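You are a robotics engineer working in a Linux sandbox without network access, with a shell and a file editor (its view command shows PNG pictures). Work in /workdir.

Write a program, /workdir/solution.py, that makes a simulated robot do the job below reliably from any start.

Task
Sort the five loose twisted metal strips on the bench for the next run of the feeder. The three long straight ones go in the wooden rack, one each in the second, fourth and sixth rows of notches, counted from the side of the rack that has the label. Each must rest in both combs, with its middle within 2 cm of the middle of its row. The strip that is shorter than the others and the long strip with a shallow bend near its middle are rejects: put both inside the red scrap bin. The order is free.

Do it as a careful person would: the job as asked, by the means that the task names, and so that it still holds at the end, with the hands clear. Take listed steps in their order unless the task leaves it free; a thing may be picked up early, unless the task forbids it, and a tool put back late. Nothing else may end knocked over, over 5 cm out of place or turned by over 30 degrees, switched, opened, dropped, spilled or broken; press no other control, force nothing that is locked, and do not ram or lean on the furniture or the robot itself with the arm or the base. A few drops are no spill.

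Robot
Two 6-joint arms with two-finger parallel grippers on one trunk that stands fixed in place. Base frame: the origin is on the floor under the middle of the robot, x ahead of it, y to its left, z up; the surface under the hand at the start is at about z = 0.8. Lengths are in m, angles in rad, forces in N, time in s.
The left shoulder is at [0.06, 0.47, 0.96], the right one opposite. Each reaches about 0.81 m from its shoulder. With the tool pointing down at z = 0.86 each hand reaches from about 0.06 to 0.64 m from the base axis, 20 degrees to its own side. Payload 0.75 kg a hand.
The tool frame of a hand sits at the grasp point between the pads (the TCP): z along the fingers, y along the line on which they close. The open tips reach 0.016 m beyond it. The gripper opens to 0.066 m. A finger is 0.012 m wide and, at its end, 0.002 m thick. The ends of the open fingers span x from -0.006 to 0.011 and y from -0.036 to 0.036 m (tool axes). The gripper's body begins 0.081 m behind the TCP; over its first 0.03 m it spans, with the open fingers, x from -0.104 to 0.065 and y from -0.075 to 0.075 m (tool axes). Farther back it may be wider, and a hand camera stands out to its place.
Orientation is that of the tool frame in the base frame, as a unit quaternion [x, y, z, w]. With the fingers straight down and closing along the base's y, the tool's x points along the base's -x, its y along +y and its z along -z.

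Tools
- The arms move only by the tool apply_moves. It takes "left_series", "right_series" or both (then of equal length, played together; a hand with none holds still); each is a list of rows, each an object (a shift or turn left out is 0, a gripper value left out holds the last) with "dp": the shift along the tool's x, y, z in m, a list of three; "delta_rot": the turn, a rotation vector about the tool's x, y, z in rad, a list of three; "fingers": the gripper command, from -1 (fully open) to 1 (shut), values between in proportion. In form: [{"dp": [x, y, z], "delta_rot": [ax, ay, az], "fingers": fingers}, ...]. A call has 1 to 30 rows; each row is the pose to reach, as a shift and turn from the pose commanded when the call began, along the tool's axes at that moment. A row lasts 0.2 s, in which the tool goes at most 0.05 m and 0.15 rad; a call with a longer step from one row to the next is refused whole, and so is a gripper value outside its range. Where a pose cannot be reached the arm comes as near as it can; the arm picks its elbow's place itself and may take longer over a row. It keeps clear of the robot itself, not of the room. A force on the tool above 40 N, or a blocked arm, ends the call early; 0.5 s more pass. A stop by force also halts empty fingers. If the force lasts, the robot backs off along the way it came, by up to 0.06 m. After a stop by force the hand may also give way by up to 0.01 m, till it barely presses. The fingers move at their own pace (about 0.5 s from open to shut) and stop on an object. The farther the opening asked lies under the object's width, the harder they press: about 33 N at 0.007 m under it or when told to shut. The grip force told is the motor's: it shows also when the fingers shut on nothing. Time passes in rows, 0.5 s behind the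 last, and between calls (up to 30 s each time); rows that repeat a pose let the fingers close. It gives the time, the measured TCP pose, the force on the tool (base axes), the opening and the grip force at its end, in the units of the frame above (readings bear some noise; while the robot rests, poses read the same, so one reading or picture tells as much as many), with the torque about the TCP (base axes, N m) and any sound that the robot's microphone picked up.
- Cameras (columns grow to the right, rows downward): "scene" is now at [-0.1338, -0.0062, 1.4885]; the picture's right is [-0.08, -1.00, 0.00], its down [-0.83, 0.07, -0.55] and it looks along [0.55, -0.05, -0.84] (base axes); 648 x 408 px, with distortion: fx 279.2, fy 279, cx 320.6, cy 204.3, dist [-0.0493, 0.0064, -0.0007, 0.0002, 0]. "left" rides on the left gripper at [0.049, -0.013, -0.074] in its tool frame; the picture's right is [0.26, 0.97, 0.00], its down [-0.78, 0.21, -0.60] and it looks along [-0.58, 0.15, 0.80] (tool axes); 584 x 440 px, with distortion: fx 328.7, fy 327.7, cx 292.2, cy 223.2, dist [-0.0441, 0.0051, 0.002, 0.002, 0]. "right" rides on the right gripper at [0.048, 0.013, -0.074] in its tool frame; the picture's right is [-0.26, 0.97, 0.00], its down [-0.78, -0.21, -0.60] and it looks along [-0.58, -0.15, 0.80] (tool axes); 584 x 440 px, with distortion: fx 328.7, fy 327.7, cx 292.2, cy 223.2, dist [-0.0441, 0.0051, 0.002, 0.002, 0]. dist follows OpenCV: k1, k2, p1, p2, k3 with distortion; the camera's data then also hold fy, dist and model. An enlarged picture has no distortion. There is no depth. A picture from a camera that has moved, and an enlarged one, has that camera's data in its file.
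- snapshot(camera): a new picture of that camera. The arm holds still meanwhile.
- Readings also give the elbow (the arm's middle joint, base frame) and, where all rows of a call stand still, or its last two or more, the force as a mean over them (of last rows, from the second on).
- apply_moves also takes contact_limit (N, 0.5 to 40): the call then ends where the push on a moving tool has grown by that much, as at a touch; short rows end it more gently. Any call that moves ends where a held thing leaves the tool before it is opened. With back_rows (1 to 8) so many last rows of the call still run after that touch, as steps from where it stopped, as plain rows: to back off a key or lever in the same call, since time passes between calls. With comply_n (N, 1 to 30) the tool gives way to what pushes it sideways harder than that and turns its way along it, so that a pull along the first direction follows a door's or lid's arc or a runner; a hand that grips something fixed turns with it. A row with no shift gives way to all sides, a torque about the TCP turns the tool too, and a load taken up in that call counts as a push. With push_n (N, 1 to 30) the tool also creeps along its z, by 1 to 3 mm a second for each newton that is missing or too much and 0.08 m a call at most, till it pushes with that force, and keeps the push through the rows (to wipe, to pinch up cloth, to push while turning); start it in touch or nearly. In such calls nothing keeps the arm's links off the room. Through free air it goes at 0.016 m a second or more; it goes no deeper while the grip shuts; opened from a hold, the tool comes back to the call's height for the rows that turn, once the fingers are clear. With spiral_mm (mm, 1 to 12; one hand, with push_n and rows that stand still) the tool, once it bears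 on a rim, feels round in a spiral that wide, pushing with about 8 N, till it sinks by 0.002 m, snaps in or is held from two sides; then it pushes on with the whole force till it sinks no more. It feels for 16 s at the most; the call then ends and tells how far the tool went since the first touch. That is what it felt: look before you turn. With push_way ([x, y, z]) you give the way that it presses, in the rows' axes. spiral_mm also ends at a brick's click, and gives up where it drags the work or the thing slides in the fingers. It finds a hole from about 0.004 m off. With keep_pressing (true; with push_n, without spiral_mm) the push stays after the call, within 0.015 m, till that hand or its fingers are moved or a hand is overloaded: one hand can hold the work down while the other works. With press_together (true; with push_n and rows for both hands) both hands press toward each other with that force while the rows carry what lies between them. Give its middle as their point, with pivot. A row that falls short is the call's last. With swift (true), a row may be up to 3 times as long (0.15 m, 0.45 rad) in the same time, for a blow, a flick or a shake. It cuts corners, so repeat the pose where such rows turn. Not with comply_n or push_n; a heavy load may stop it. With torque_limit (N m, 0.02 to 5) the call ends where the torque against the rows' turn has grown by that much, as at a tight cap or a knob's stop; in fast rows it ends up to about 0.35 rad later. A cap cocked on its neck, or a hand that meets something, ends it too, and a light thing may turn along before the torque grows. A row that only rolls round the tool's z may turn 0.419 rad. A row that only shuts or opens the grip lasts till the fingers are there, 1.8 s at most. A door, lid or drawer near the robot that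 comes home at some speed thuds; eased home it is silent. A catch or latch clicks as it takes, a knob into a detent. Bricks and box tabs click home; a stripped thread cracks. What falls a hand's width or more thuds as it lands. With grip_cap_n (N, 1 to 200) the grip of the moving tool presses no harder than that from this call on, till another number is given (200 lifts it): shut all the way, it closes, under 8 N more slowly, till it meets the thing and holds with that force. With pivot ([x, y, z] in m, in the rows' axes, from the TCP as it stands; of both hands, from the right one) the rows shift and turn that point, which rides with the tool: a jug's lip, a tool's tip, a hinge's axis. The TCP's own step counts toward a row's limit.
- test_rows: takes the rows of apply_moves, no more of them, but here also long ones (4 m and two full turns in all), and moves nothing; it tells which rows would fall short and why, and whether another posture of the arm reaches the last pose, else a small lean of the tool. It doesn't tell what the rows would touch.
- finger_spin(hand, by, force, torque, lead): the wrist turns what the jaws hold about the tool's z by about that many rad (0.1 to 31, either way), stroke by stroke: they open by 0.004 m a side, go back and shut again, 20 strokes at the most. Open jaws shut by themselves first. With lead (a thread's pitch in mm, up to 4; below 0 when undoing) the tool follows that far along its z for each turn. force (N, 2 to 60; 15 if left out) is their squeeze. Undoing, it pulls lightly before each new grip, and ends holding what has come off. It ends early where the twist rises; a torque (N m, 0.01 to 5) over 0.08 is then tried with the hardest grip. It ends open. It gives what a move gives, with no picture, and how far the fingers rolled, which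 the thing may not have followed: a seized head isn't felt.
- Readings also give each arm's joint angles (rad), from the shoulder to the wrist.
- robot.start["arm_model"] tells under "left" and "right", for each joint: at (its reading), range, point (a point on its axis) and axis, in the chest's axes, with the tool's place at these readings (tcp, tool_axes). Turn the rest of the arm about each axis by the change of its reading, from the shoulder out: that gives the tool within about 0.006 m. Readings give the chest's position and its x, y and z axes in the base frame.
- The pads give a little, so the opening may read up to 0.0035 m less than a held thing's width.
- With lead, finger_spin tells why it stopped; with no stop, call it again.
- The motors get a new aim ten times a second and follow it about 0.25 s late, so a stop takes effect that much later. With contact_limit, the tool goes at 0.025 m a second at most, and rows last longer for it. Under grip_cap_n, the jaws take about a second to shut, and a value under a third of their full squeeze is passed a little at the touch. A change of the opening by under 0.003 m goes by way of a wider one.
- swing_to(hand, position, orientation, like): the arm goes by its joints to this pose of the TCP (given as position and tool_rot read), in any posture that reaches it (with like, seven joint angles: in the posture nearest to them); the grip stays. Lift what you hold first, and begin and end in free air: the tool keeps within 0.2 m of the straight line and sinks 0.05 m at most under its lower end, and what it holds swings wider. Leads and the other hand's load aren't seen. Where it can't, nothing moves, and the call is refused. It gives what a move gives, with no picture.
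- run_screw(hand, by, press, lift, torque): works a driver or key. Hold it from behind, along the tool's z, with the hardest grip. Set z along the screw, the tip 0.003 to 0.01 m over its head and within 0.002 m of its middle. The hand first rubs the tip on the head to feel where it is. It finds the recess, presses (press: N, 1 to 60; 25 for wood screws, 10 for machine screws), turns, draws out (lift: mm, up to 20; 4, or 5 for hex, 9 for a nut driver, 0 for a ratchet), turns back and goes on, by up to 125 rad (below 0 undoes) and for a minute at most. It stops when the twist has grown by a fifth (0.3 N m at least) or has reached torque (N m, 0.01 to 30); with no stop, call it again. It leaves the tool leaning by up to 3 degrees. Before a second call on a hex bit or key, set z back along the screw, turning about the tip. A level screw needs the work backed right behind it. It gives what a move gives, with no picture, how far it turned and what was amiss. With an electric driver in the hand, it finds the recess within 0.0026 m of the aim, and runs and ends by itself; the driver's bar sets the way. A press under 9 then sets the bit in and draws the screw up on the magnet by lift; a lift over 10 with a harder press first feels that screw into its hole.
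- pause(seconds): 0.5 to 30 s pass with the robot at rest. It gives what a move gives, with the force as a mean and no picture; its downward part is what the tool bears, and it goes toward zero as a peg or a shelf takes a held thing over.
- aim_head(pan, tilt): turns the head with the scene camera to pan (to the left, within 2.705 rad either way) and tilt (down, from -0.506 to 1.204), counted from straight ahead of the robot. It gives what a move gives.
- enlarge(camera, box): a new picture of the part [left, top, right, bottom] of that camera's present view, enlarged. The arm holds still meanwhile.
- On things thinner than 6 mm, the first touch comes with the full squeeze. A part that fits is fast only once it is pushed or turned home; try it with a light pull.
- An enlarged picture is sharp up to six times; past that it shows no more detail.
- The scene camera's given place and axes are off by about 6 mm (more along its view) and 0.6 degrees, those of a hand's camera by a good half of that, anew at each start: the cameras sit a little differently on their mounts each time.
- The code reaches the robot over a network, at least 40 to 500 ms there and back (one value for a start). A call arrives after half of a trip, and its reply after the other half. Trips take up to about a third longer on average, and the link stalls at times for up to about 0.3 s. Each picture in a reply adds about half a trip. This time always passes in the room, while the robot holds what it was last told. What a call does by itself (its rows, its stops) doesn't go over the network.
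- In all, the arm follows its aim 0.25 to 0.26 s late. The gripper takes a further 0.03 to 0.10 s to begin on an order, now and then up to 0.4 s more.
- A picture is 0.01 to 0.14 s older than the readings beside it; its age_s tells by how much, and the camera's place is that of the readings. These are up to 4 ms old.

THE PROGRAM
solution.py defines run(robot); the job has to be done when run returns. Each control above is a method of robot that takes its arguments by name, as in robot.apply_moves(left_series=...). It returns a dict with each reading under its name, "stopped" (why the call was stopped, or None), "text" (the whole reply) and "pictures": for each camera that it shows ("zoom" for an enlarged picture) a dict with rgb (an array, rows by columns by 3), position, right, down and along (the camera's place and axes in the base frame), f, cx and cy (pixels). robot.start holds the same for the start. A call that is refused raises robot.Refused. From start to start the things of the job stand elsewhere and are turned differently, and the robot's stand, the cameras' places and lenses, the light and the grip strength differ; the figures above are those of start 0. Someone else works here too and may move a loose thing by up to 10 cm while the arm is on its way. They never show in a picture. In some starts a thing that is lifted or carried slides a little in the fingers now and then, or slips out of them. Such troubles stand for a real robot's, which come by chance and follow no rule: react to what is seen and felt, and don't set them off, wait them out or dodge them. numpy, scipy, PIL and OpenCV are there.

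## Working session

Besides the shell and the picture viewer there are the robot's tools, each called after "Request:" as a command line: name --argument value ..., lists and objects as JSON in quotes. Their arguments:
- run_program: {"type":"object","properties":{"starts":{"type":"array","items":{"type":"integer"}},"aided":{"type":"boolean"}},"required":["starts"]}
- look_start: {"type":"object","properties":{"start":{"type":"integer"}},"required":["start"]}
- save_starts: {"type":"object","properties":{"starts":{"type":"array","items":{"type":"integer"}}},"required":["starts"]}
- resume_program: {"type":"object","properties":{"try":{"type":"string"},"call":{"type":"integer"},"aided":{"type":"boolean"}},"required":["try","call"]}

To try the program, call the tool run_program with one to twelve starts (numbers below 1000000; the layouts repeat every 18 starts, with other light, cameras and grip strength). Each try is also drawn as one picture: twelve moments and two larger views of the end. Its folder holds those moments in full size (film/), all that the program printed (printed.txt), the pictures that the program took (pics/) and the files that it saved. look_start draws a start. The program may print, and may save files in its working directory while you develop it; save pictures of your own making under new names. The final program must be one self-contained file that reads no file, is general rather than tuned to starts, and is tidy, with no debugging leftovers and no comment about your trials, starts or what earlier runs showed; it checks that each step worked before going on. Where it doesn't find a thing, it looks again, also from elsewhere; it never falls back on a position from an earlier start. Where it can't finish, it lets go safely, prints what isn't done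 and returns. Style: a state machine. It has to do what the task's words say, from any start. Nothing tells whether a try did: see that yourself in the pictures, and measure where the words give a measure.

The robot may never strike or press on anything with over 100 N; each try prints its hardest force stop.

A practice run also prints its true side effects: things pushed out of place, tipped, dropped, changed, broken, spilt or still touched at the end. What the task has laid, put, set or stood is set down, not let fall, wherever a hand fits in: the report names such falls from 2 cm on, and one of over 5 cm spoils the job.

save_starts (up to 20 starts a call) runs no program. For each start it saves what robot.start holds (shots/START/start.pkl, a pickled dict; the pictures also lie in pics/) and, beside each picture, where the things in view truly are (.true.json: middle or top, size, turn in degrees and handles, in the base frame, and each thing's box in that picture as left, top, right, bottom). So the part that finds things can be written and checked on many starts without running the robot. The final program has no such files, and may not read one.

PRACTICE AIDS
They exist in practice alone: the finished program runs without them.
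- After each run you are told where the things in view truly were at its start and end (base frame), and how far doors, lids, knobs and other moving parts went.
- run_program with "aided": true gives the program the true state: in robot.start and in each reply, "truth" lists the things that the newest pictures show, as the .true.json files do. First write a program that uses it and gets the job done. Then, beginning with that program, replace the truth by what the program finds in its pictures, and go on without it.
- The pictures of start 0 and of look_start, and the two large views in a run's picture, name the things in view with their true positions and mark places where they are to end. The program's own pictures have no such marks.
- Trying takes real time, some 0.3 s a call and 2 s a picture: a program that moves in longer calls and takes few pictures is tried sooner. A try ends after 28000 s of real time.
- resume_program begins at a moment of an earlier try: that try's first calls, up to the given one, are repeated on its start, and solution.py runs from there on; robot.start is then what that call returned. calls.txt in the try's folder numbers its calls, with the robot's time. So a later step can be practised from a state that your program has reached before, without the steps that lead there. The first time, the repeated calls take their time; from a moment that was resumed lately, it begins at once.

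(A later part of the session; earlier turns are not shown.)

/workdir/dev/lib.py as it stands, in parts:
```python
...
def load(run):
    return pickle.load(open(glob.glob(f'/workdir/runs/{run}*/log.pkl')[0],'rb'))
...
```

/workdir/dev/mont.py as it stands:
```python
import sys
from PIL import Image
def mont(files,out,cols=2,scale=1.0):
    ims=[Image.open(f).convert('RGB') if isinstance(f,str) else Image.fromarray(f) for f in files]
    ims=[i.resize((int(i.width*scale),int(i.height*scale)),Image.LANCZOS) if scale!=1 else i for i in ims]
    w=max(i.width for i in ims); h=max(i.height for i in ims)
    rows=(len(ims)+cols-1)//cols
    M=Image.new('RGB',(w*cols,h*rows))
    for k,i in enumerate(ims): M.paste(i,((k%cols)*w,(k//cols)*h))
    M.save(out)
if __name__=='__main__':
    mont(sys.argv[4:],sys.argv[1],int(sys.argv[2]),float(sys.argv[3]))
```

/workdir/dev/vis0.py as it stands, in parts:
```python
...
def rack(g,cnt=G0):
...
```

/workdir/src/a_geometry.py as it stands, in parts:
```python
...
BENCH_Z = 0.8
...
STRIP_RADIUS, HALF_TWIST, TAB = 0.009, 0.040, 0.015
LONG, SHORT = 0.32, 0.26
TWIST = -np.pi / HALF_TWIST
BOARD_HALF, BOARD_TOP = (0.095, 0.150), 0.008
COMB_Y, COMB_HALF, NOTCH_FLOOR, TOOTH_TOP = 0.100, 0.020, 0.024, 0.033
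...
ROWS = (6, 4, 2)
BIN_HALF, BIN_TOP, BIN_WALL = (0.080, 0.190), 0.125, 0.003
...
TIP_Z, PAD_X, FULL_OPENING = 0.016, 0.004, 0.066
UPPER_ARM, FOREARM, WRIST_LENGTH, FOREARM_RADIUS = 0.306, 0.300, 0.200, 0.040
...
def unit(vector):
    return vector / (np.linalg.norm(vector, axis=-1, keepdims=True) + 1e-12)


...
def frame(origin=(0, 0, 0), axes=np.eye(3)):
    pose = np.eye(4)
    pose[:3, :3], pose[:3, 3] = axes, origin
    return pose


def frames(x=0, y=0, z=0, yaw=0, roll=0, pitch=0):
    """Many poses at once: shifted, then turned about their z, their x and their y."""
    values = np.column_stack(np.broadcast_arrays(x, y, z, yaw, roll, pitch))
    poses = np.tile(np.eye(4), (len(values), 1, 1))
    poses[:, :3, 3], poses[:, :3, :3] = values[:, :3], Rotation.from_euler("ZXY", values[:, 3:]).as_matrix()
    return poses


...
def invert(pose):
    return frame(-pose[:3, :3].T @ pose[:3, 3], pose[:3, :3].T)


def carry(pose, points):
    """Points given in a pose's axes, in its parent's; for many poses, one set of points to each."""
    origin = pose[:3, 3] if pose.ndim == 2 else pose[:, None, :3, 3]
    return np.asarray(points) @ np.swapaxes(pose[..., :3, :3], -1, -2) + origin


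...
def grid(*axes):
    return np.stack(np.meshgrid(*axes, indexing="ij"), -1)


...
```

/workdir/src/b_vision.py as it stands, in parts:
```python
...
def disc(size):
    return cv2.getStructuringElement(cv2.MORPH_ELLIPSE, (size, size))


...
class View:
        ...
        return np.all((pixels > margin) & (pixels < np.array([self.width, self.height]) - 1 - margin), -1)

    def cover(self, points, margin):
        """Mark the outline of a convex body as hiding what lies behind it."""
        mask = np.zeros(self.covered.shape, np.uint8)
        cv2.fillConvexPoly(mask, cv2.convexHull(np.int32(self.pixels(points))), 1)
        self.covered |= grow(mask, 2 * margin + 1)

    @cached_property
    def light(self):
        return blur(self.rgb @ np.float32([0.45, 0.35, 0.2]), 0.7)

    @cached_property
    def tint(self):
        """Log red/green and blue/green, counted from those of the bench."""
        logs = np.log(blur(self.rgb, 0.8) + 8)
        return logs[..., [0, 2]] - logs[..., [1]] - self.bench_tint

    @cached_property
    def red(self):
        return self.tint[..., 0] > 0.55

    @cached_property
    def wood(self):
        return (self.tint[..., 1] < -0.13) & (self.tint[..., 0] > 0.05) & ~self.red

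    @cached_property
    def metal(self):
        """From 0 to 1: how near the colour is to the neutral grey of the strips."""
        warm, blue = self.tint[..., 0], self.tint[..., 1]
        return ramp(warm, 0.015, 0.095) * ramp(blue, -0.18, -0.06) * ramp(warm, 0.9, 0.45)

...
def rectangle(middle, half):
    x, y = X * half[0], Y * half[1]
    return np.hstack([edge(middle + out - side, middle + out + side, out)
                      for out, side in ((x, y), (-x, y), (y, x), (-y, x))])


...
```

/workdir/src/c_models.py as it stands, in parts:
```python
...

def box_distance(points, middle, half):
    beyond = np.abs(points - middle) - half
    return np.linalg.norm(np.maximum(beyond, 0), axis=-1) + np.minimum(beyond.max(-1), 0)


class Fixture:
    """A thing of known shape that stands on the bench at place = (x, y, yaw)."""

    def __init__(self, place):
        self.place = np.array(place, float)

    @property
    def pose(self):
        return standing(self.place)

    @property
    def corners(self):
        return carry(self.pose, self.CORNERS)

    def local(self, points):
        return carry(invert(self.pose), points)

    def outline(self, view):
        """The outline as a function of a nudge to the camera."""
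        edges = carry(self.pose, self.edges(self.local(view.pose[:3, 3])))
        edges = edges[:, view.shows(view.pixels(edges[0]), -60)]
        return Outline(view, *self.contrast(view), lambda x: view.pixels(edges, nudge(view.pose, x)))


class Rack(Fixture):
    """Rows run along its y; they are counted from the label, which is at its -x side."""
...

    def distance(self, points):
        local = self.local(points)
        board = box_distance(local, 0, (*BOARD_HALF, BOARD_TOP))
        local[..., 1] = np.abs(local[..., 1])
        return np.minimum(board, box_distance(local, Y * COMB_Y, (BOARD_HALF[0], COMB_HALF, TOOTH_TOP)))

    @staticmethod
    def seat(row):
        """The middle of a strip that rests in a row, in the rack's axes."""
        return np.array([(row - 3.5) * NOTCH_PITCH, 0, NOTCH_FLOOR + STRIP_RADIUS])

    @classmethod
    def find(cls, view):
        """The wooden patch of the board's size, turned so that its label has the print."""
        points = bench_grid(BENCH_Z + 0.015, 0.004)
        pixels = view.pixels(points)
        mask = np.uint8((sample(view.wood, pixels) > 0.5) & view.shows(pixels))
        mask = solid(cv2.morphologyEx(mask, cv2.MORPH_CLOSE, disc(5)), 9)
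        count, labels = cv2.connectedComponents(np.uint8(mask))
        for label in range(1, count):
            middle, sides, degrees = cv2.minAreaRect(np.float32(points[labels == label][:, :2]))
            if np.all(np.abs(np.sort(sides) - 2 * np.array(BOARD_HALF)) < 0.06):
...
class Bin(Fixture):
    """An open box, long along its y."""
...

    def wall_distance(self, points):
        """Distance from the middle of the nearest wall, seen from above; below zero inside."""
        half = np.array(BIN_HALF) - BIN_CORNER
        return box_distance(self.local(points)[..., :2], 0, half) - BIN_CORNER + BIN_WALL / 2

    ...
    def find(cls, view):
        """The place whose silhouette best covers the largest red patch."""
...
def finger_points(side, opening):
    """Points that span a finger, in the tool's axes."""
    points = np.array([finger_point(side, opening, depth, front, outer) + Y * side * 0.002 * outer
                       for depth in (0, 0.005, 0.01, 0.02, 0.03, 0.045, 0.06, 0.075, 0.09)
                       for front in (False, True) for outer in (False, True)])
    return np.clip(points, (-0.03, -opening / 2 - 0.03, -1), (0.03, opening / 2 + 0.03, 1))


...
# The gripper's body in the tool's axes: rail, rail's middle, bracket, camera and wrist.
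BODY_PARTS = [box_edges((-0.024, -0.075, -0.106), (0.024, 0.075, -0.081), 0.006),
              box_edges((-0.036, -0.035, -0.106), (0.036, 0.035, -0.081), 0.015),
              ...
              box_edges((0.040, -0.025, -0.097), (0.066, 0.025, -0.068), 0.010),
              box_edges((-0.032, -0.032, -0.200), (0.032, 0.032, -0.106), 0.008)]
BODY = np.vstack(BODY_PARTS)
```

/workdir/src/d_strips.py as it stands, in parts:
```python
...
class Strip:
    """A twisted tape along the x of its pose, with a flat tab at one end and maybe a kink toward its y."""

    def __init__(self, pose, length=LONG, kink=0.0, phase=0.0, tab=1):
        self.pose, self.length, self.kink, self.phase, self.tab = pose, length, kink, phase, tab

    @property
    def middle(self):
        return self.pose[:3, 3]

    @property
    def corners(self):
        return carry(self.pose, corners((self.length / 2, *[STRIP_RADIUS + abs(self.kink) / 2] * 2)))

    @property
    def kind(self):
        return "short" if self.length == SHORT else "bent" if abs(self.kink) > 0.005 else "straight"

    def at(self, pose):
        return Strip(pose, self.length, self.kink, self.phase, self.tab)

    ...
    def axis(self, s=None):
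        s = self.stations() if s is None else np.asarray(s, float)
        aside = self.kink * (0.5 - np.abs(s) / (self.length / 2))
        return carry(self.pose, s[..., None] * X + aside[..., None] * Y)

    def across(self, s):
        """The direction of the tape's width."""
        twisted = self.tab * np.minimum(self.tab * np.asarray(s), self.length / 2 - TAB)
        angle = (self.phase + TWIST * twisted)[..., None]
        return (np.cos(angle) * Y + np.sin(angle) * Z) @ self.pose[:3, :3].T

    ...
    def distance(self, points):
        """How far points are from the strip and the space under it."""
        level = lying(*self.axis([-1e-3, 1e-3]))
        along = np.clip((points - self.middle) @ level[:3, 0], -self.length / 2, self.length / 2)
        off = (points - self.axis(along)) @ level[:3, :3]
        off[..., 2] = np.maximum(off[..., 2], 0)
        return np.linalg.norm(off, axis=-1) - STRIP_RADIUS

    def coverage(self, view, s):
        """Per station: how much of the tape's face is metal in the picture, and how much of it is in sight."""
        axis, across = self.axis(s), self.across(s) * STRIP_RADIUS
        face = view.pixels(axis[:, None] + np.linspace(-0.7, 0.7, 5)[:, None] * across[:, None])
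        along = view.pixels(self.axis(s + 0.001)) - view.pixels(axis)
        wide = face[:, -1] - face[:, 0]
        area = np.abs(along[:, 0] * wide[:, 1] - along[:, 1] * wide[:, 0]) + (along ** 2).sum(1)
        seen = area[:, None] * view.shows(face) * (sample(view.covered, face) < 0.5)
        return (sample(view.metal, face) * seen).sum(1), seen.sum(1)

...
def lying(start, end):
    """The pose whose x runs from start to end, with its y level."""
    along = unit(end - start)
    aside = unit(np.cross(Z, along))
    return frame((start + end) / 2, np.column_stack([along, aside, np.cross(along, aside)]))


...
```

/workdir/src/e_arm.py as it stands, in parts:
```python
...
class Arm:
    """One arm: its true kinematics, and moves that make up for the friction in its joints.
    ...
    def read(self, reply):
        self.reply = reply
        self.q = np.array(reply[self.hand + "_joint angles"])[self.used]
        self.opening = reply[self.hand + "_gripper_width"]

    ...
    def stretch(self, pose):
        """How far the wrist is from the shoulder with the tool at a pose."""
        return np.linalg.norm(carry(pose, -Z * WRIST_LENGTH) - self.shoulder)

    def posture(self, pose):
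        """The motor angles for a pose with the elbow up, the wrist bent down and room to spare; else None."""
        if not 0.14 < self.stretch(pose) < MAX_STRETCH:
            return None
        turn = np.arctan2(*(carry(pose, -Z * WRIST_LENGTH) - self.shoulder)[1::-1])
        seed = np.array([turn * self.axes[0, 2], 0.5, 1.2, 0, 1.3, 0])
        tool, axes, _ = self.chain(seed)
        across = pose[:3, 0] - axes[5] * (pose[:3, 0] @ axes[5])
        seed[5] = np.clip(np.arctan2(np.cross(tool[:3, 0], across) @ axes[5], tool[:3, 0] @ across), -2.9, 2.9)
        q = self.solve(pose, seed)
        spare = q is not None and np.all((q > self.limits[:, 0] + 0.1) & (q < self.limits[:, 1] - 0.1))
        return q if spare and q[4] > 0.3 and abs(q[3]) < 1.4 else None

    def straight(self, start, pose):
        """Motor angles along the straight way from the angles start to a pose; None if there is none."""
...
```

```bash
cd /workdir; cat > src/g_planner.py <<'EOF'


# ---------------------------------------------------------------- planning

def excess(value, free, scale):
    """A cost that is nil up to free, and one at scale beyond it."""
    return np.maximum((value - free) / scale, 0) ** 2


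def cheapest(cost, bounds, count=160, rounds=22):
    """The parameters within bounds, a column each, that make a cost small, by differential evolution."""
    random = np.random.default_rng(0)
    low, high = np.array(bounds, float).T
    crowd = random.uniform(low, high, (count, len(low)))
    costs = cost(*crowd.T)
    for _ in range(rounds):
        leaders = crowd[random.choice(np.argsort(costs)[:count // 12], count)]
        others = random.permutation(crowd) - random.permutation(crowd)
        trial = np.clip(crowd + random.uniform(0.5, 1, (count, 1)) * (leaders - crowd) + 0.5 * others, low, high)
        trial_costs = cost(*trial.T)
        better = trial_costs < costs
        crowd[better], costs[better] = trial[better], trial_costs[better]
    return crowd[np.argmin(costs)][:, None], costs.min()


class RowGoal:
    """A row of the rack. The strip keeps its ends from the bin as far as the row allows."""

    name, hover, opening = "rack", 0.030, 0.036
    BOUNDS = [(-0.008, 0.008)]

    def __init__(self, rack, row):
        self.fixture, self.row = rack, row

    def poses(self, along):
        seat = Rack.seat(self.row)
        return self.fixture.pose @ frames(seat[0], along, seat[2], np.pi / 2)

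    @staticmethod
    def cost(along):
        return excess(abs(along), 0, 0.006)


class BinGoal:
    """Anywhere in the bin, as near its floor as the hand can get."""

    name, hover, opening = "bin", BIN_TOP + 0.010, 0.026
    BOUNDS = [(-0.065, 0.065), (-0.05, 0.05), (0.002, 0.042), (-0.4, 0.4)]

    def __init__(self, scrap_bin):
        self.fixture = scrap_bin

    def poses(self, aside, along, fall, yaw):
        return self.fixture.pose @ frames(aside, along, BIN_WALL + STRIP_RADIUS + fall, np.pi / 2 + yaw)

    @staticmethod
    def cost(aside, along, fall, yaw):
        return excess(fall, 0.002, 0.008) + excess(abs(yaw), 0, 0.4)


class Planner:
    """Finds grasps, ways and poses for letting go, for one arm among some things."""

    OPENING, FAR, LEAST_ROOM, MOST_COST = 0.032, 0.03, 0.003, 150

    def __init__(self, arm, things):
        self.arm, self.things = arm, things

    def limb(self, tools):
        """The wrists and elbows that go with tool poses, with the elbow up."""
        wrists = tools[:, :3, 3] - WRIST_LENGTH * tools[:, :3, 2]
        line = wrists - self.arm.shoulder
        span = np.linalg.norm(line, axis=1, keepdims=True)
        along = (span ** 2 + UPPER_ARM ** 2 - FOREARM ** 2) / (2 * span)
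        up = unit(np.cross(np.cross(line, Z), line))
        return wrists, self.arm.shoulder + unit(line) * along + up * np.sqrt(np.maximum(UPPER_ARM ** 2 - along ** 2, 0))

    def strain(self, tools):
        """The cost of poses that stretch the arm, or bring its wrist near a limit or straight."""
        wrists, elbows = self.limb(tools)
        span = np.linalg.norm(wrists - self.arm.shoulder, axis=1)
        forearm, fingers = unit(wrists - elbows), tools[:, :3, 2]
        hinge = unit(np.cross(forearm, fingers))
        bend = np.arccos((forearm * fingers).sum(1))
        twist = np.arccos((hinge * unit(np.cross(Z, wrists - self.arm.shoulder))).sum(1))
        roll = np.arccos((hinge * tools[:, :3, 1]).sum(1))
        return (excess(span, 0.50, 0.04) + excess(span, 0.565, 0.003) + excess(span, 0.17, -0.005)
                + excess(bend, 0.55, -0.05) + excess(bend, 1.85, 0.03) + excess(twist, 0.9, 0.08)
                + excess(roll, 2.4, 0.06) + excess(roll, 0, 4))

    def room(self, points, things, radius=0.0):
        """For each set of points, the least distance of balls around them from the things."""
        room = np.full(points.shape[:2], self.FAR + radius)
        for thing in things:
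            reach = self.FAR + radius
            near = np.all((points > thing.corners.min(0) - reach) & (points < thing.corners.max(0) + reach), -1)
            room[near] = np.minimum(room[near], thing.distance(points[near]))
        return room.min(1) - radius

    def hand_room(self, tools, opening):
        """The room around fingers, body and forearm. Only the fingers may come near the bench."""
        body = carry(tools, BODY)
        fingers = carry(tools, np.vstack([finger_points(side, opening) for side in (-1, 1)]))
        wrists, elbows = self.limb(tools)
        forearm = wrists[:, None] + np.linspace(0, 0.6, 10)[:, None] * (elbows - wrists)[:, None]
        return np.min([self.room(body, self.things), self.room(forearm, self.things, FOREARM_RADIUS),
                       self.room(fingers, self.things) + 0.002, body[..., 2].min(1) - BENCH_Z - 0.015], axis=0)

    def load_room(self, tools, held, but=None):
        """The room around a held strip, given in the tool's axes."""
        things = [thing for thing in self.things if not (thing is but and isinstance(thing, Rack))]
        return self.room(carry(tools @ held, self.load.axis_points), things, STRIP_RADIUS)

    @staticmethod
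    def squeeze(room):
        return excess(room, 0.016, -0.005) + excess(room, 0.005, -0.0005)

    def grasps(self, strip, flip, station, roll, pitch):
        """Tool poses that pinch the tape where it lies flat against the pads, and what they cost."""
        flat = (np.pi / 2 + roll - strip.level_phase) / TWIST
        station = flat + np.round((station - flat) / HALF_TWIST) * HALF_TWIST
        places = strip.axis(station)
        under = min(places[:, 2].min() - STRIP_RADIUS - BENCH_Z, 0.01)
        corner = 0.006 * np.abs(np.sin(pitch)) + self.OPENING / 2 * np.abs(np.sin(roll))
        overlap = np.minimum((STRIP_RADIUS + under - 0.001 - corner) / np.cos(pitch) / np.cos(roll), 0.010)
        tools = (strip.level @ frames(yaw=strip.slant(station), roll=roll + np.pi) @ frames(yaw=np.pi * (flip > 0))
                 @ frames(pitch=pitch) @ frames(-PAD_X, 0, overlap - TIP_Z))
        tools[:, :3, 3] += places - strip.middle
        return tools, (excess(abs(station), 0, 0.04) + excess(abs(pitch), 0, 0.3) + excess(overlap, 0.008, -0.0025)
                       + self.strain(tools) + self.squeeze(self.hand_room(tools, self.OPENING)))

    def releases(self, strip, held, goal, flip, roll, *place):
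        """Tool poses that bring a strip, with the poses held in the tool, to a goal, and what they cost."""
        strips = goal.poses(*place) @ frames(yaw=np.pi * (flip > 0), roll=roll)
        tools = strips @ np.linalg.inv(held)
        above = frame(Z * goal.hover) @ tools
        others = [thing for thing in self.things if not (thing is goal.fixture and isinstance(thing, Rack))]
        load_room = self.room(carry(strips, strip.at(np.eye(4)).axis()), others, STRIP_RADIUS)
        return tools, (goal.cost(*place) + excess(abs(roll), 0, 0.8) + (self.strain(tools) + self.strain(above)) / 2
                       + self.squeeze(self.hand_room(tools, goal.opening)) + self.squeeze(load_room + 0.003))

    def grasp(self, strip, goal):
        """The best grasp for taking a strip to a goal, and the cost of the whole job."""
        def cost(flip, station, roll, pitch, *release):
            tools, costs = self.grasps(strip, flip, station, roll, pitch)
            return costs + self.releases(strip, np.linalg.inv(tools) @ strip.pose, goal, *release)[1]

        end = strip.length / 2 - 0.05
        bounds = [(-end, end), (-0.6, 0.6), (-0.75, 0.75)]
        turned = float(strip.pose[:3, 0] @ goal.fixture.pose[:3, 1] < 0)
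        results = [cheapest(cost, [(flip, flip), *bounds, (turned, turned), (-0.9, 0.9), *goal.BOUNDS])
                   for flip in (0, 1)]
        return min(results, key=lambda result: result[1])
EOF
python3 - <<'EOF'
def sub(f,a,b):
    s=open(f).read(); assert a in s,(f,a); open(f,'w').write(s.replace(a,b,1))
D='/workdir/src/d_strips.py'
sub(D,'''        level = lying(*self.axis([-1e-3, 1e-3]))
        along = np.clip((points - self.middle) @ level[:3, 0], -self.length / 2, self.length / 2)
        off = (points - self.axis(along)) @ level[:3, :3]
''','''        along = np.clip((points - self.middle) @ self.pose[:3, 0], -self.length / 2, self.length / 2)
        off = (points - self.axis(along)) @ self.level[:3, :3]
''')
sub(D,'''    @property
    def corners(self):''','''    @cached_property
    def level(self):
        """Its pose, rolled so that its y is level."""
        return lying(*carry(self.pose, [-X, X]))

    @property
    def level_phase(self):
        """The angle of the tape's width at its middle, counted from level."""
        return np.arctan2(*(self.across(0.0) @ self.level[:3, :3])[:0:-1])

    def slant(self, s):
        """By how much the kink turns the tape aside at a station, seen from above."""
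        return -np.clip(s / 0.01, -1, 1) * self.kink / (self.length / 2) * (self.pose[:3, 1] @ self.level[:3, 1])

    @cached_property
    def corners(self):''')
sub('/workdir/src/e_arm.py','MAX_STRETCH:','0.595:')
EOF
cat >> dev/lib.py <<'EOF'
import json,time
class FakeRobot:
    def __init__(s,n): s.start=pickle.load(open(f'/workdir/shots/{n}/start.pkl','rb'))
def true_things(T):
    strips=[]; rack=bin_=None
    for t in T:
        n=t['name']
        if 'twisted' in n:
            a=np.radians(t['yaw']); d=np.array([np.cos(a),np.sin(a),0]); c=np.array(t['centre'])
            strips.append(Strip(lying(c-d,c+d),SHORT if 'short' in n else LONG,0.011 if 'bent' in n else 0,np.pi/2+TWIST*(0.145 if 'short' not in n else 0.115),-1))
        if n=='red scrap bin': bin_=Bin((*t['centre'][:2],np.radians(t['yaw'])))
        if n=='fourth rack groove': rack=Rack((t['top'][0]-0.015,t['top'][1],0))
    return rack,bin_,strips
def true_layout(n): return true_things(json.load(open(f'/workdir/shots/{n}/pics/000_scene.true.json'))['things'])
EOF
cat > dev/p1.py <<'EOF'
exec(open('/workdir/dev/lib.py').read())
for n in map(int,sys.argv[1:]):
    rb=FakeRobot(n); rack,bin_,S=true_layout(n); L=Arm(rb,'left'); R=Arm(rb,'right')
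    rows=list(ROWS)
    for s in sorted(S,key=lambda s:-s.middle[0]):
        S.remove(s); t0=time.time()
        goal=RowGoal(rack,rows.pop(0)) if s.kind=='straight' else BinGoal(bin_)
        P=Planner(R if s.kind=='straight' else L,[rack,bin_]+S)
        x,c=P.grasp(s,goal); g,gc=P.grasps(s,*x[:4]); held=np.linalg.inv(g)@s.pose; t,tc=P.releases(s,held,goal,*x[4:])
        s2=s.at((t@held)[0]); 
        lr=P.room(s2.axis()[None],[bin_]+S,STRIP_RADIUS)[0]; S.append(s2)
        up=frame(Z*goal.hover)@t[0]
        print(n,s.kind[:5],f'c {gc[0]:.1f}+{tc[0]:.1f}',x.ravel(),f'room {P.hand_room(g,.032)[0]*1e3:.0f} {P.hand_room(t,goal.opening)[0]*1e3:.0f} {lr*1e3:.0f}',f'str {P.arm.stretch(g[0]):.3f} {P.arm.stretch(t[0]):.3f} {P.arm.stretch(up):.3f}',[P.arm.posture(a) is not None for a in(g[0],t[0],up)],round(time.time()-t0,1))
EOF
export OMP_NUM_THREADS=1; python3 dev/p1.py 0 3 7 9 17
```

```text
0 strai c 1.3+0.9 [ 0.     0.019  0.09  -0.     1.     0.322 -0.   ] room 12 13 30 str 0.376 0.517 0.522 [True, True, True] 4.1
0 bent c 3.3+5.7 [ 1.    -0.037  0.164 -0.211  0.     0.33  -0.052 -0.007  0.011  0.034] room 14 9 11 str 0.463 0.539 0.567 [True, True, True] 5.5
0 strai c 0.3+0.2 [ 0.     0.002  0.018  0.     1.     0.18  -0.   ] room 30 16 30 str 0.287 0.502 0.508 [True, True, True] 4.4
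0 short c 5.3+12.6 [ 1.     0.069  0.119  0.005  1.    -0.002  0.024 -0.038  0.024  0.091] room 30 7 11 str 0.370 0.529 0.566 [True, True, True] 3.9
0 strai c 0.2+0.1 [0.    0.012 0.002 0.01  1.    0.015 0.   ] room 30 19 30 str 0.202 0.482 0.488 [True, True, True] 3.9
3 strai c 0.6+2.4 [ 0.     0.006  0.1   -0.     1.     0.498 -0.   ] room 30 10 30 str 0.392 0.530 0.534 [True, True, True] 4.5
3 bent c 7.2+7.6 [ 1.    -0.062  0.211 -0.243  1.     0.354  0.054 -0.007  0.004 -0.035] room 14 5 9 str 0.424 0.541 0.565 [True, True, True] 5.7
3 strai c 0.4+0.8 [ 0.    -0.003  0.058 -0.     1.     0.31  -0.   ] room 30 13 30 str 0.334 0.516 0.521 [True, True, True] 3.9
3 short c 1.1+19.0 [ 1.    -0.018  0.075 -0.03   1.     0.736 -0.046 -0.024  0.028  0.015] room 30 4 20 str 0.417 0.498 0.522 [True, True, True] 4.0
3 strai c 0.2+0.1 [ 0.     0.013  0.012  0.     1.     0.156 -0.   ] room 30 16 30 str 0.236 0.498 0.504 [True, True, True] 3.5
7 strai c 0.7+2.9 [ 0.     0.013  0.108 -0.     1.     0.553 -0.   ] room 30 10 30 str 0.391 0.534 0.537 [True, True, True] 3.9
7 bent c 5.1+17.7 [ 0.    -0.078 -0.232  0.064  0.    -0.601 -0.038  0.004  0.028 -0.087] room 15 5 15 str 0.515 0.518 0.541 [True, True, True] 4.0
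7 strai c 0.4+1.1 [ 0.     0.015  0.069  0.     1.     0.355 -0.   ] room 30 12 30 str 0.332 0.520 0.525 [True, True, True] 4.2
7 short c 0.4+6.0 [ 1.     0.019 -0.005  0.08   0.    -0.554  0.055  0.035  0.005  0.005] room 30 7 12 str 0.410 0.540 0.565 [True, True, True] 5.4
7 strai c 0.2+0.2 [ 0.     0.018  0.024  0.     1.     0.195 -0.   ] room 30 15 30 str 0.273 0.504 0.509 [True, True, True] 4.3
9 strai c 0.7+2.9 [ 0.     0.018  0.107 -0.     1.     0.551 -0.   ] room 19 10 30 str 0.416 0.534 0.537 [True, True, True] 3.9
9 bent c 2.5+23.2 [ 0.    -0.039 -0.203  0.066  1.    -0.484  0.049 -0.002  0.023 -0.068] room 23 4 13 str 0.514 0.468 0.497 [True, True, True] 4.9
9 strai c 0.4+1.1 [ 0.     0.005  0.069 -0.     1.     0.353 -0.   ] room 26 13 30 str 0.324 0.520 0.525 [True, True, True] 4.7
9 strai c 0.2+0.2 [ 0.     0.011  0.024 -0.     1.     0.194 -0.   ] room 30 15 30 str 0.286 0.504 0.509 [True, True, True] 3.6
9 short c 1.3+8.1 [ 0.     0.055 -0.01  -0.04   1.    -0.624 -0.057 -0.037  0.004  0.007] room 30 5 10 str 0.310 0.544 0.567 [True, True, True] 4.1
17 strai c 0.4+1.0 [ 0.     0.028  0.065 -0.     1.     0.34  -0.   ] room 30 13 27 str 0.350 0.518 0.523 [True, True, True] 3.4
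17 bent c 7.2+16.7 [ 0.     0.025 -0.414 -0.045  0.    -0.414 -0.037 -0.008  0.027  0.098] room 30 5 12 str 0.479 0.506 0.530 [True, True, True] 4.4
17 strai c 2.2+0.3 [ 0.     0.011 -0.118 -0.     1.     0.319  0.   ] room 10 17 15 str 0.297 0.501 0.507 [True, True, True] 4.1
17 short c 1.2+5.7 [ 1.    -0.046  0.043 -0.108  1.     0.502  0.055  0.036  0.006  0.002] room 30 7 12 str 0.432 0.539 0.564 [True, True, True] 5.7
17 strai c 0.2+0.1 [0.    0.003 0.    0.013 1.    0.015 0.   ] room 30 19 13 str 0.241 0.482 0.488 [True, True, True] 3.0
```

```bash
cd /workdir; cat > src/g_planner.py <<'EOF'


# ---------------------------------------------------------------- planning

def excess(value, free, scale):
    """A cost that is nil up to free, and one at scale beyond it."""
    return np.maximum((value - free) / scale, 0) ** 2


def options(*values):
    """Every combination of the values, as one array for each."""
    return grid(*values).reshape(-1, len(values)).T


class Relief:
    """A map of how high the things on the bench stand."""

    STEP, ORIGIN, SHAPE = 0.002, np.array([-0.1, -0.9]), np.array([550, 850])

    def __init__(self, things):
        self.maps = {0: np.full(self.SHAPE, BENCH_Z, np.float32)}
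        for thing in things:
            tops = thing.tops()
            np.maximum.at(self.maps[0].ravel(), self.cells(tops), tops[:, 2])

    def cells(self, points):
        index = np.clip(((points[..., :2] - self.ORIGIN) / self.STEP).astype(np.int32), 0, self.SHAPE - 1)
        return index[..., 0] * self.SHAPE[1] + index[..., 1]

    def depth(self, points, margins):
        """For each margin: how far each point lies under the highest thing within that margin of it."""
        cells, sizes = self.cells(points), [round(margin / self.STEP) for margin in margins]
        for size in set(sizes) - set(self.maps):
            self.maps[size] = cv2.dilate(self.maps[0], disc(2 * size + 1))
        return np.array([self.maps[size].ravel()[cells] - points[..., 2] for size in sizes])


class RowGoal:
    """A row of the rack."""

    hover, opening, give = 0.030, 0.036, 0.0005

    def __init__(self, rack, row):
        self.fixture, self.row = rack, row

    def poses(self, strip):
        """Poses for the strip, their costs, and the stations that need room."""
        along, roll = options(np.linspace(-0.009, 0.009, 7), np.arange(-0.8, 0.81, 0.1))
        seat = Rack.seat(self.row)
        poses = self.fixture.pose @ frames(seat[0], along, seat[2], self.fixture.heading(strip), roll)
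        return poses, excess(abs(along), 0, 0.009) + excess(abs(roll), 0, 0.8), np.array([-1, 1]) * (LONG / 2 - 0.01)


class BinGoal:
    """Anywhere along the bin, as near its floor as the hand can get."""

    hover, opening, give = BIN_TOP + 0.010, 0.026, 0.008

    def __init__(self, scrap_bin):
        self.fixture = scrap_bin

    def poses(self, strip):
        spare = BIN_HALF[1] - strip.length / 2 - 0.020
        aside, along, roll = options(np.arange(-0.06, 0.061, 0.004), (-spare, 0, spare), np.arange(-0.7, 0.71, 0.1))
        poses = self.fixture.pose @ frames(aside, along, BIN_WALL + STRIP_RADIUS + 0.003,
                                           self.fixture.heading(strip), roll)
        return poses, excess(abs(roll), 0, 0.8), strip.stations(spare=0.005)


class Planner:
    """Finds grasps, ways and poses for letting go, for one arm among some things."""

    OPENING, MOST_COST = 0.030, 120
    MARGINS, MARGIN_COSTS = np.array([0.016, 0.012, 0.008, 0.006, 0.004]), np.array([0, 1, 4, 9, 25])

    def __init__(self, arm, things):
        self.arm, self.relief = arm, Relief(things)

    def limb(self, tools):
        """The wrists and elbows that go with tool poses, with the elbow up."""
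        wrists = tools[:, :3, 3] - WRIST_LENGTH * tools[:, :3, 2]
        line = wrists - self.arm.shoulder
        span = np.linalg.norm(line, axis=1, keepdims=True)
        along = (span ** 2 + UPPER_ARM ** 2 - FOREARM ** 2) / (2 * span)
        up = unit(np.cross(np.cross(line, Z), line))
        return wrists, self.arm.shoulder + unit(line) * along + up * np.sqrt(np.maximum(UPPER_ARM ** 2 - along ** 2, 0))

    def strain(self, tools):
        """The cost of poses that stretch the arm, or bring its wrist near a limit or straight."""
        wrists, elbows = self.limb(tools)
        span = np.linalg.norm(wrists - self.arm.shoulder, axis=1)
        forearm, fingers = unit(wrists - elbows), tools[:, :3, 2]
        hinge = unit(np.cross(forearm, fingers))
        bend = np.arccos((forearm * fingers).sum(1))
        twist = np.arccos((hinge * unit(np.cross(Z, wrists - self.arm.shoulder))).sum(1))
        roll = np.arccos((hinge * tools[:, :3, 1]).sum(1))
        return (excess(span, 0.50, 0.04) + excess(span, 0.565, 0.003) + excess(span, 0.17, -0.005)
                + excess(bend, 0.55, -0.05) + excess(bend, 1.85, 0.03) + excess(twist, 0.9, 0.08)
                + excess(roll, 2.4, 0.06) + excess(roll, 0, 4))

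    def lifts(self, tools, opening, margins, load=None):
        """For each margin: how far each pose must rise to keep it. Fingers and load may rest on things."""
        margins = np.array(margins)
        wrists, elbows = self.limb(tools)
        forearm = wrists[:, None] + np.linspace(0, 0.6, 10)[:, None] * (elbows - wrists)[:, None]
        fingers = np.vstack([finger_points(side, opening) for side in (-1, 1)])
        needs = [self.relief.depth(carry(tools, BODY), margins).max(2) + margins[:, None],
                 self.relief.depth(forearm - Z * FOREARM_RADIUS, margins + FOREARM_RADIUS).max(2) + margins[:, None],
                 self.relief.depth(carry(tools, fingers), margins - 0.003).max(2)]
        if load is not None:
            needs.append(self.relief.depth(carry(tools, load) - Z * STRIP_RADIUS, margins + 0.006).max(2))
        return np.maximum(np.max(needs, axis=0), 0)

    def eased(self, tools, opening, give, load=None):
        """The poses, raised where more room is worth it, and what room and rise cost."""
        lifts = self.lifts(tools, opening, self.MARGINS, load)
        costs = self.MARGIN_COSTS[:, None] + excess(lifts, 0, give) + excess(lifts, 0.036, 0.0005)
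        best = costs.argmin(0), np.arange(len(tools))
        return frames(z=lifts[best]) @ tools, costs[best]

    def grasps(self, strip):
        """Tool poses that pinch the tape where it lies flat against the pads, cheapest first, with their costs."""
        rolls = np.arange(-0.6, 0.61, 0.075)
        flip, turn, pitch, roll = options((0, np.pi), range(-3, 4), np.arange(-0.75, 0.76, 0.25), rolls)
        flat = (np.pi / 2 + roll - strip.level_phase) / TWIST
        station = (flat + HALF_TWIST / 2) % HALF_TWIST + (turn - 0.5) * HALF_TWIST
        places = strip.axis(station)
        under = -self.relief.depth(places, [0])[0]
        corner = 0.006 * np.abs(np.sin(pitch)) + (self.OPENING / 2 + 0.002) * np.abs(np.sin(roll))
        overlap = np.clip((under - 0.001 - corner) / np.cos(pitch) / np.cos(roll), -0.005, 0.010)
        tools = (strip.level @ frames(yaw=strip.slant(station), roll=roll + np.pi)
                 @ frames(yaw=flip, pitch=pitch) @ frames(-PAD_X, 0, overlap - TIP_Z))
        tools[:, :3, 3] += places - strip.middle
        tools, costs = self.eased(tools, self.OPENING, 0.0005)
        costs += (self.strain(tools) + self.strain(frames(z=0.08) @ tools) / 2 + excess(abs(pitch), 0, 0.25)
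                  + excess(abs(station), 0, 0.03) + excess(abs(station), strip.length / 2 - 0.04, 0.002)
                  + excess(overlap, 0.008, -0.0025) + excess(abs(roll), 0, 0.5))
        best = costs.reshape(-1, len(rolls)).argmin(1) + np.arange(0, len(costs), len(rolls))
        best = best[np.argsort(costs[best])]
        return list(zip(tools[best], costs[best]))

    def release(self, strip, tool, goal, bound=MOST_COST):
        """The best pose for letting go of a strip that the tool holds like this, and its cost; None if all cost more."""
        poses, costs, stations = goal.poses(strip)
        tools = poses @ invert(strip.level) @ tool
        costs = costs + (self.strain(tools) + self.strain(frames(z=goal.hover) @ tools)) / 2
        tools, costs = tools[costs < bound], costs[costs < bound]
        if not len(tools):
            return None
        tools, more = self.eased(tools, goal.opening, goal.give, carry(invert(tool), strip.axis(stations)))
        best = np.argmin(costs + more)
        return (tools[best], (costs + more)[best]) if (costs + more)[best] < bound else None

    def grasp(self, strip, goal):
        """The best grasp for taking a strip to a goal, or None."""
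        best, bound = None, self.MOST_COST
        for tool, cost in self.grasps(strip):
            release = self.release(strip, tool, goal, bound - cost - 0.5)
            if release:
                best, bound = tool, cost + release[1]
        return best
EOF
python3 - <<'EOF'
def sub(f,a,b):
    s=open(f).read(); assert a in s,(f,a); open(f,'w').write(s.replace(a,b,1))
def cut(f,a,b,new=''):
    s=open(f).read(); i=s.index(a); j=s.index(b,i); open(f,'w').write(s[:i]+new+s[j:])
C='/workdir/src/c_models.py'; D='/workdir/src/d_strips.py'
cut(C,'def box_distance','class Fixture')
cut(C,'    def distance(self, points):\n        local','    @staticmethod\n    def seat','''    def tops(self):
        points = plate(BOARD_HALF, BOARD_TOP)
        points[np.abs(np.abs(points[:, 1]) - COMB_Y) < COMB_HALF, 2] = TOOTH_TOP
        return carry(self.pose, points)

''')
cut(C,'    def wall_distance','    @classmethod\n    def find(cls, view):\n        """The place','''    def tops(self):
        points = plate(BIN_HALF, BIN_WALL)
        points[np.any(np.abs(points[:, :2]) > np.array(BIN_HALF) - BIN_WALL, axis=1), 2] = BIN_TOP
        return carry(self.pose, points)

''')
sub(C,'class Fixture:','''def plate(half, height):
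    """Close-set points on a level rectangle."""
    return grid(*(np.linspace(-h, h, round(h / 0.0006)) for h in half), [height]).reshape(-1, 3)


class Fixture:''')
sub(C,'''    def outline(self, view):''','''    def heading(self, strip):
        """The yaw, in its own axes, at which a strip lies along it after the least turn."""
        return np.copysign(np.pi / 2, strip.pose[:3, 0] @ self.pose[:3, 1])

    def outline(self, view):''')
cut(D,'    def distance(self','    def coverage','''    def tops(self):
        angle = np.linspace(0, np.pi, 24)[:, None]
        arch = STRIP_RADIUS * (np.cos(angle) * self.level[:3, 1] + np.sin(angle) * Z)
        return (self.axis(self.stations(0.0012))[:, None] + arch).reshape(-1, 3)

''')
sub(C,'0.075, -0.081), 0.006)','0.075, -0.081), 0.008)')
sub(C,'0.032, -0.106), 0.008)','0.032, -0.106), 0.011)')
EOF
cat > dev/p1.py <<'EOF'
exec(open('/workdir/dev/lib.py').read())
def desc(t,s):
    h=invert(t)@s.pose; return f'st {-(t[:3,3]-s.middle)@s.pose[:3,0]*-1e3:4.0f} x_y {t[1,0]:+.0f} lean {np.degrees(np.arcsin(t[0,2])):3.0f} {np.degrees(np.arcsin(t[1,2])):3.0f}'
for n in map(int,sys.argv[2:]):
    rb=FakeRobot(n); rack,bin_,S=true_layout(n); L=Arm(rb,'left'); R=Arm(rb,'right')
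    rows=list(ROWS)
    for s in sorted(S,key=lambda s:(s.kind=='bent',-s.middle[0])):
        if sys.argv[1]=='bin' and s.kind=='straight': continue
        S.remove(s); t0=time.time()
        goal=RowGoal(rack,rows.pop(0)) if s.kind=='straight' else BinGoal(bin_)
        P=Planner(R if s.kind=='straight' else L,[rack,bin_]+S)
        g=P.grasp(s,goal)
        if g is None: print(n,s.kind,'none'); continue
        t,tc=P.release(s,g,goal); dt=time.time()-t0
        s2=s.at(t@invert(g)@s.pose); fall=s2.middle[2]-.812
        if s.kind!='straight': s2.pose[2,3]=.812
        S.append(s2.at(s2.pose)); up=frame(Z*goal.hover)@t
        m=lambda t,o:[int(1e3*a) for a,l in zip(P.MARGINS,P.lifts(t[None],o,P.MARGINS)[:,0]) if l<1e-4][:1]
        print(n,s.kind[:4],desc(g,s),m(g,.03),'|',f'c {tc:.1f}',desc(t,s2)[-12:],m(t,goal.opening),f'fall {fall*1e3:.0f}',np.int32(goal.fixture.local(s2.middle)[:2]*1e3),f'str {P.arm.stretch(g):.3f} {P.arm.stretch(t):.3f} {P.arm.stretch(up):.3f}',all(P.arm.posture(a) is not None for a in(g,t,up)),round(dt,1))
EOF
export OMP_NUM_THREADS=1; python3 dev/p1.py all 17; python3 dev/p1.py bin 0 1 2 3 4 7 9 13 16
```

```text
17 stra st   11 x_y -1 lean  -0  -0 [16] | c 0.5 lean  29   0 [16] fall 21 [74  0] str 0.363 0.500 0.505 True 1.1
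17 stra st   12 x_y -1 lean  -4  -0 [12] | c 0.2 lean  13   0 [16] fall 21 [14  0] str 0.288 0.496 0.502 True 1.2
17 shor st  -33 x_y +1 lean  -2 -14 [16] | c 11.5 lean  23 -14 [8] fall 22 [47 40] str 0.417 0.538 0.569 True 2.3
17 stra st   11 x_y -1 lean  -0  -0 [16] | c 0.1 lean  -0  -0 [16] fall 21 [-45   0] str 0.240 0.484 0.490 True 0.9
17 bent st   97 x_y +1 lean  25  -5 [16] | c 9.2 lean  26  -1 [8] fall 18 [51 10] str 0.423 0.537 0.569 True 2.0
0 shor st   41 x_y +1 lean   0  -0 [16] | c 8.0 lean  23   4 [8] fall 13 [-47 -40] str 0.391 0.540 0.570 True 2.6
0 bent st  -27 x_y +1 lean  12 -15 [16] | c 9.7 lean  27  -9 [8] fall 19 [-47 -10] str 0.448 0.536 0.567 True 2.6
1 shor st   41 x_y +1 lean   0   0 [16] | c 6.7 lean  23   4 [8] fall 13 [-47 -40] str 0.292 0.523 0.554 True 2.5
1 bent st  -66 x_y +1 lean  26   2 [12] | c 8.6 lean  25   6 [8] fall 18 [-51 -10] str 0.370 0.526 0.559 True 1.9
2 shor st    1 x_y +1 lean   0  -0 [16] | c 5.9 lean  23   2 [8] fall 13 [-47 -40] str 0.464 0.485 0.518 True 2.6
2 bent st   15 x_y +1 lean  17  -1 [16] | c 8.3 lean  23   1 [8] fall 18 [-43  -9] str 0.409 0.509 0.544 True 1.8
3 shor st  -71 x_y +1 lean  -0   0 [16] | c 14.3 lean  29   0 [6] fall 5 [51 40] str 0.404 0.547 0.572 True 1.9
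3 bent st  -67 x_y +1 lean  11 -15 [12] | c 15.1 lean  30 -13 [6] fall 20 [55 10] str 0.420 0.539 0.567 True 2.6
4 shor st   41 x_y +1 lean   0   0 [16] | c 7.5 lean  23  -0 [8] fall 13 [47 40] str 0.440 0.536 0.566 True 1.8
4 bent st   20 x_y +1 lean  16 -20 [16] | c 10.1 lean  20 -16 [8] fall 18 [51 10] str 0.477 0.541 0.573 True 2.9
7 shor st   41 x_y +1 lean   0  -0 [16] | c 11.1 lean  29  -0 [6] fall 5 [51 40] str 0.404 0.536 0.563 True 3.0
7 bent st   55 x_y +1 lean  17  -2 [12] | c 16.1 lean  29  -1 [6] fall 19 [55 10] str 0.408 0.544 0.574 True 3.1
9 shor st   43 x_y +1 lean  -1 -15 [16] | c 24.9 lean  23 -22 [8] fall 15 [-55 -40] str 0.283 0.558 0.585 True 3.1
9 bent st   56 x_y +1 lean  -6 -28 [16] | c 25.3 lean  19 -36 [6] fall 24 [-55 -10] str 0.439 0.557 0.581 True 3.8
13 shor st  -31 x_y +1 lean  -0   0 [16] | c 8.7 lean  23   0 [8] fall 13 [47 40] str 0.492 0.542 0.572 True 2.0
13 bent st  -27 x_y +1 lean  15 -12 [16] | c 9.4 lean  25 -13 [8] fall 19 [47 10] str 0.426 0.532 0.563 True 1.9
16 shor st  -71 x_y +1 lean  -0   0 [16] | c 14.4 lean  29   0 [6] fall 5 [51 40] str 0.448 0.547 0.572 True 2.3
16 bent st  -66 x_y +1 lean   9 -14 [16] | c 14.2 lean  26 -14 [8] fall 20 [51 10] str 0.427 0.548 0.578 True 1.9
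```

```bash
cd /workdir; cat > dev/p2.py <<'EOF'
exec(open('/workdir/dev/p1.py').read().split('for n in')[0])
n=17; rb=FakeRobot(n); rack,bin_,S=true_layout(n); L=Arm(rb,'left')
s=[a for a in S if a.kind=='bent'][0]; P=Planner(L,[rack,bin_]); print(s.middle,bin_.place)
for g,c in P.grasps(s)[:12]:
    r=P.release(s,g,BinGoal(bin_)); print(desc(g,s),round(c,1),round(float(P.strain(g[None])[0]),1),P.lifts(g[None],.03,P.MARGINS)[:,0],'tips',round(min(carry(g,finger_points(k,.03))[:,2].min() for k in(-1,1))-.8,4),r and round(r[1],1))
EOF
python3 dev/p2.py
```

```text
[0.384 0.014 0.809] [0.534 0.043 0.035]
st   14 x_y +1 lean  13  -2 3.2 0.2 [0. 0. 0. 0. 0.] tips 0.001 85.1
st  -24 x_y +1 lean   8 -15 5.7 0.3 [0.037 0.    0.    0.    0.   ] tips 0.001 99.6
st  -26 x_y +1 lean  13  -1 6.1 1.7 [0. 0. 0. 0. 0.] tips 0.001 None
st   22 x_y -1 lean  13  -2 6.4 2.1 [0.025 0.    0.    0.    0.   ] tips 0.001 106.3
st  -16 x_y -1 lean   8 -15 6.7 0.9 [0.039 0.    0.    0.    0.   ] tips 0.0015 78.7
st   19 x_y +1 lean  14 -17 8.3 0.0 [0. 0. 0. 0. 0.] tips 0.0011 39.0
st   55 x_y +1 lean  17  -3 9.1 0.0 [0.02 0.   0.   0.   0.  ] tips 0.001 28.7
st   11 x_y +1 lean  15  12 9.5 1.9 [0. 0. 0. 0. 0.] tips 0.0015 None
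st   27 x_y -1 lean  14 -17 9.8 0.3 [0.028 0.    0.    0.    0.   ] tips 0.0015 33.8
st   51 x_y +1 lean  15  12 11.0 0.4 [0.025 0.    0.    0.    0.   ] tips 0.0015 72.3
st  -63 x_y +1 lean  12 -15 11.8 1.1 [0. 0. 0. 0. 0.] tips 0.0011 None
st  -21 x_y +1 lean   6 -29 12.8 0.1 [0.05  0.045 0.    0.    0.   ] tips 0.0011 28.3
```

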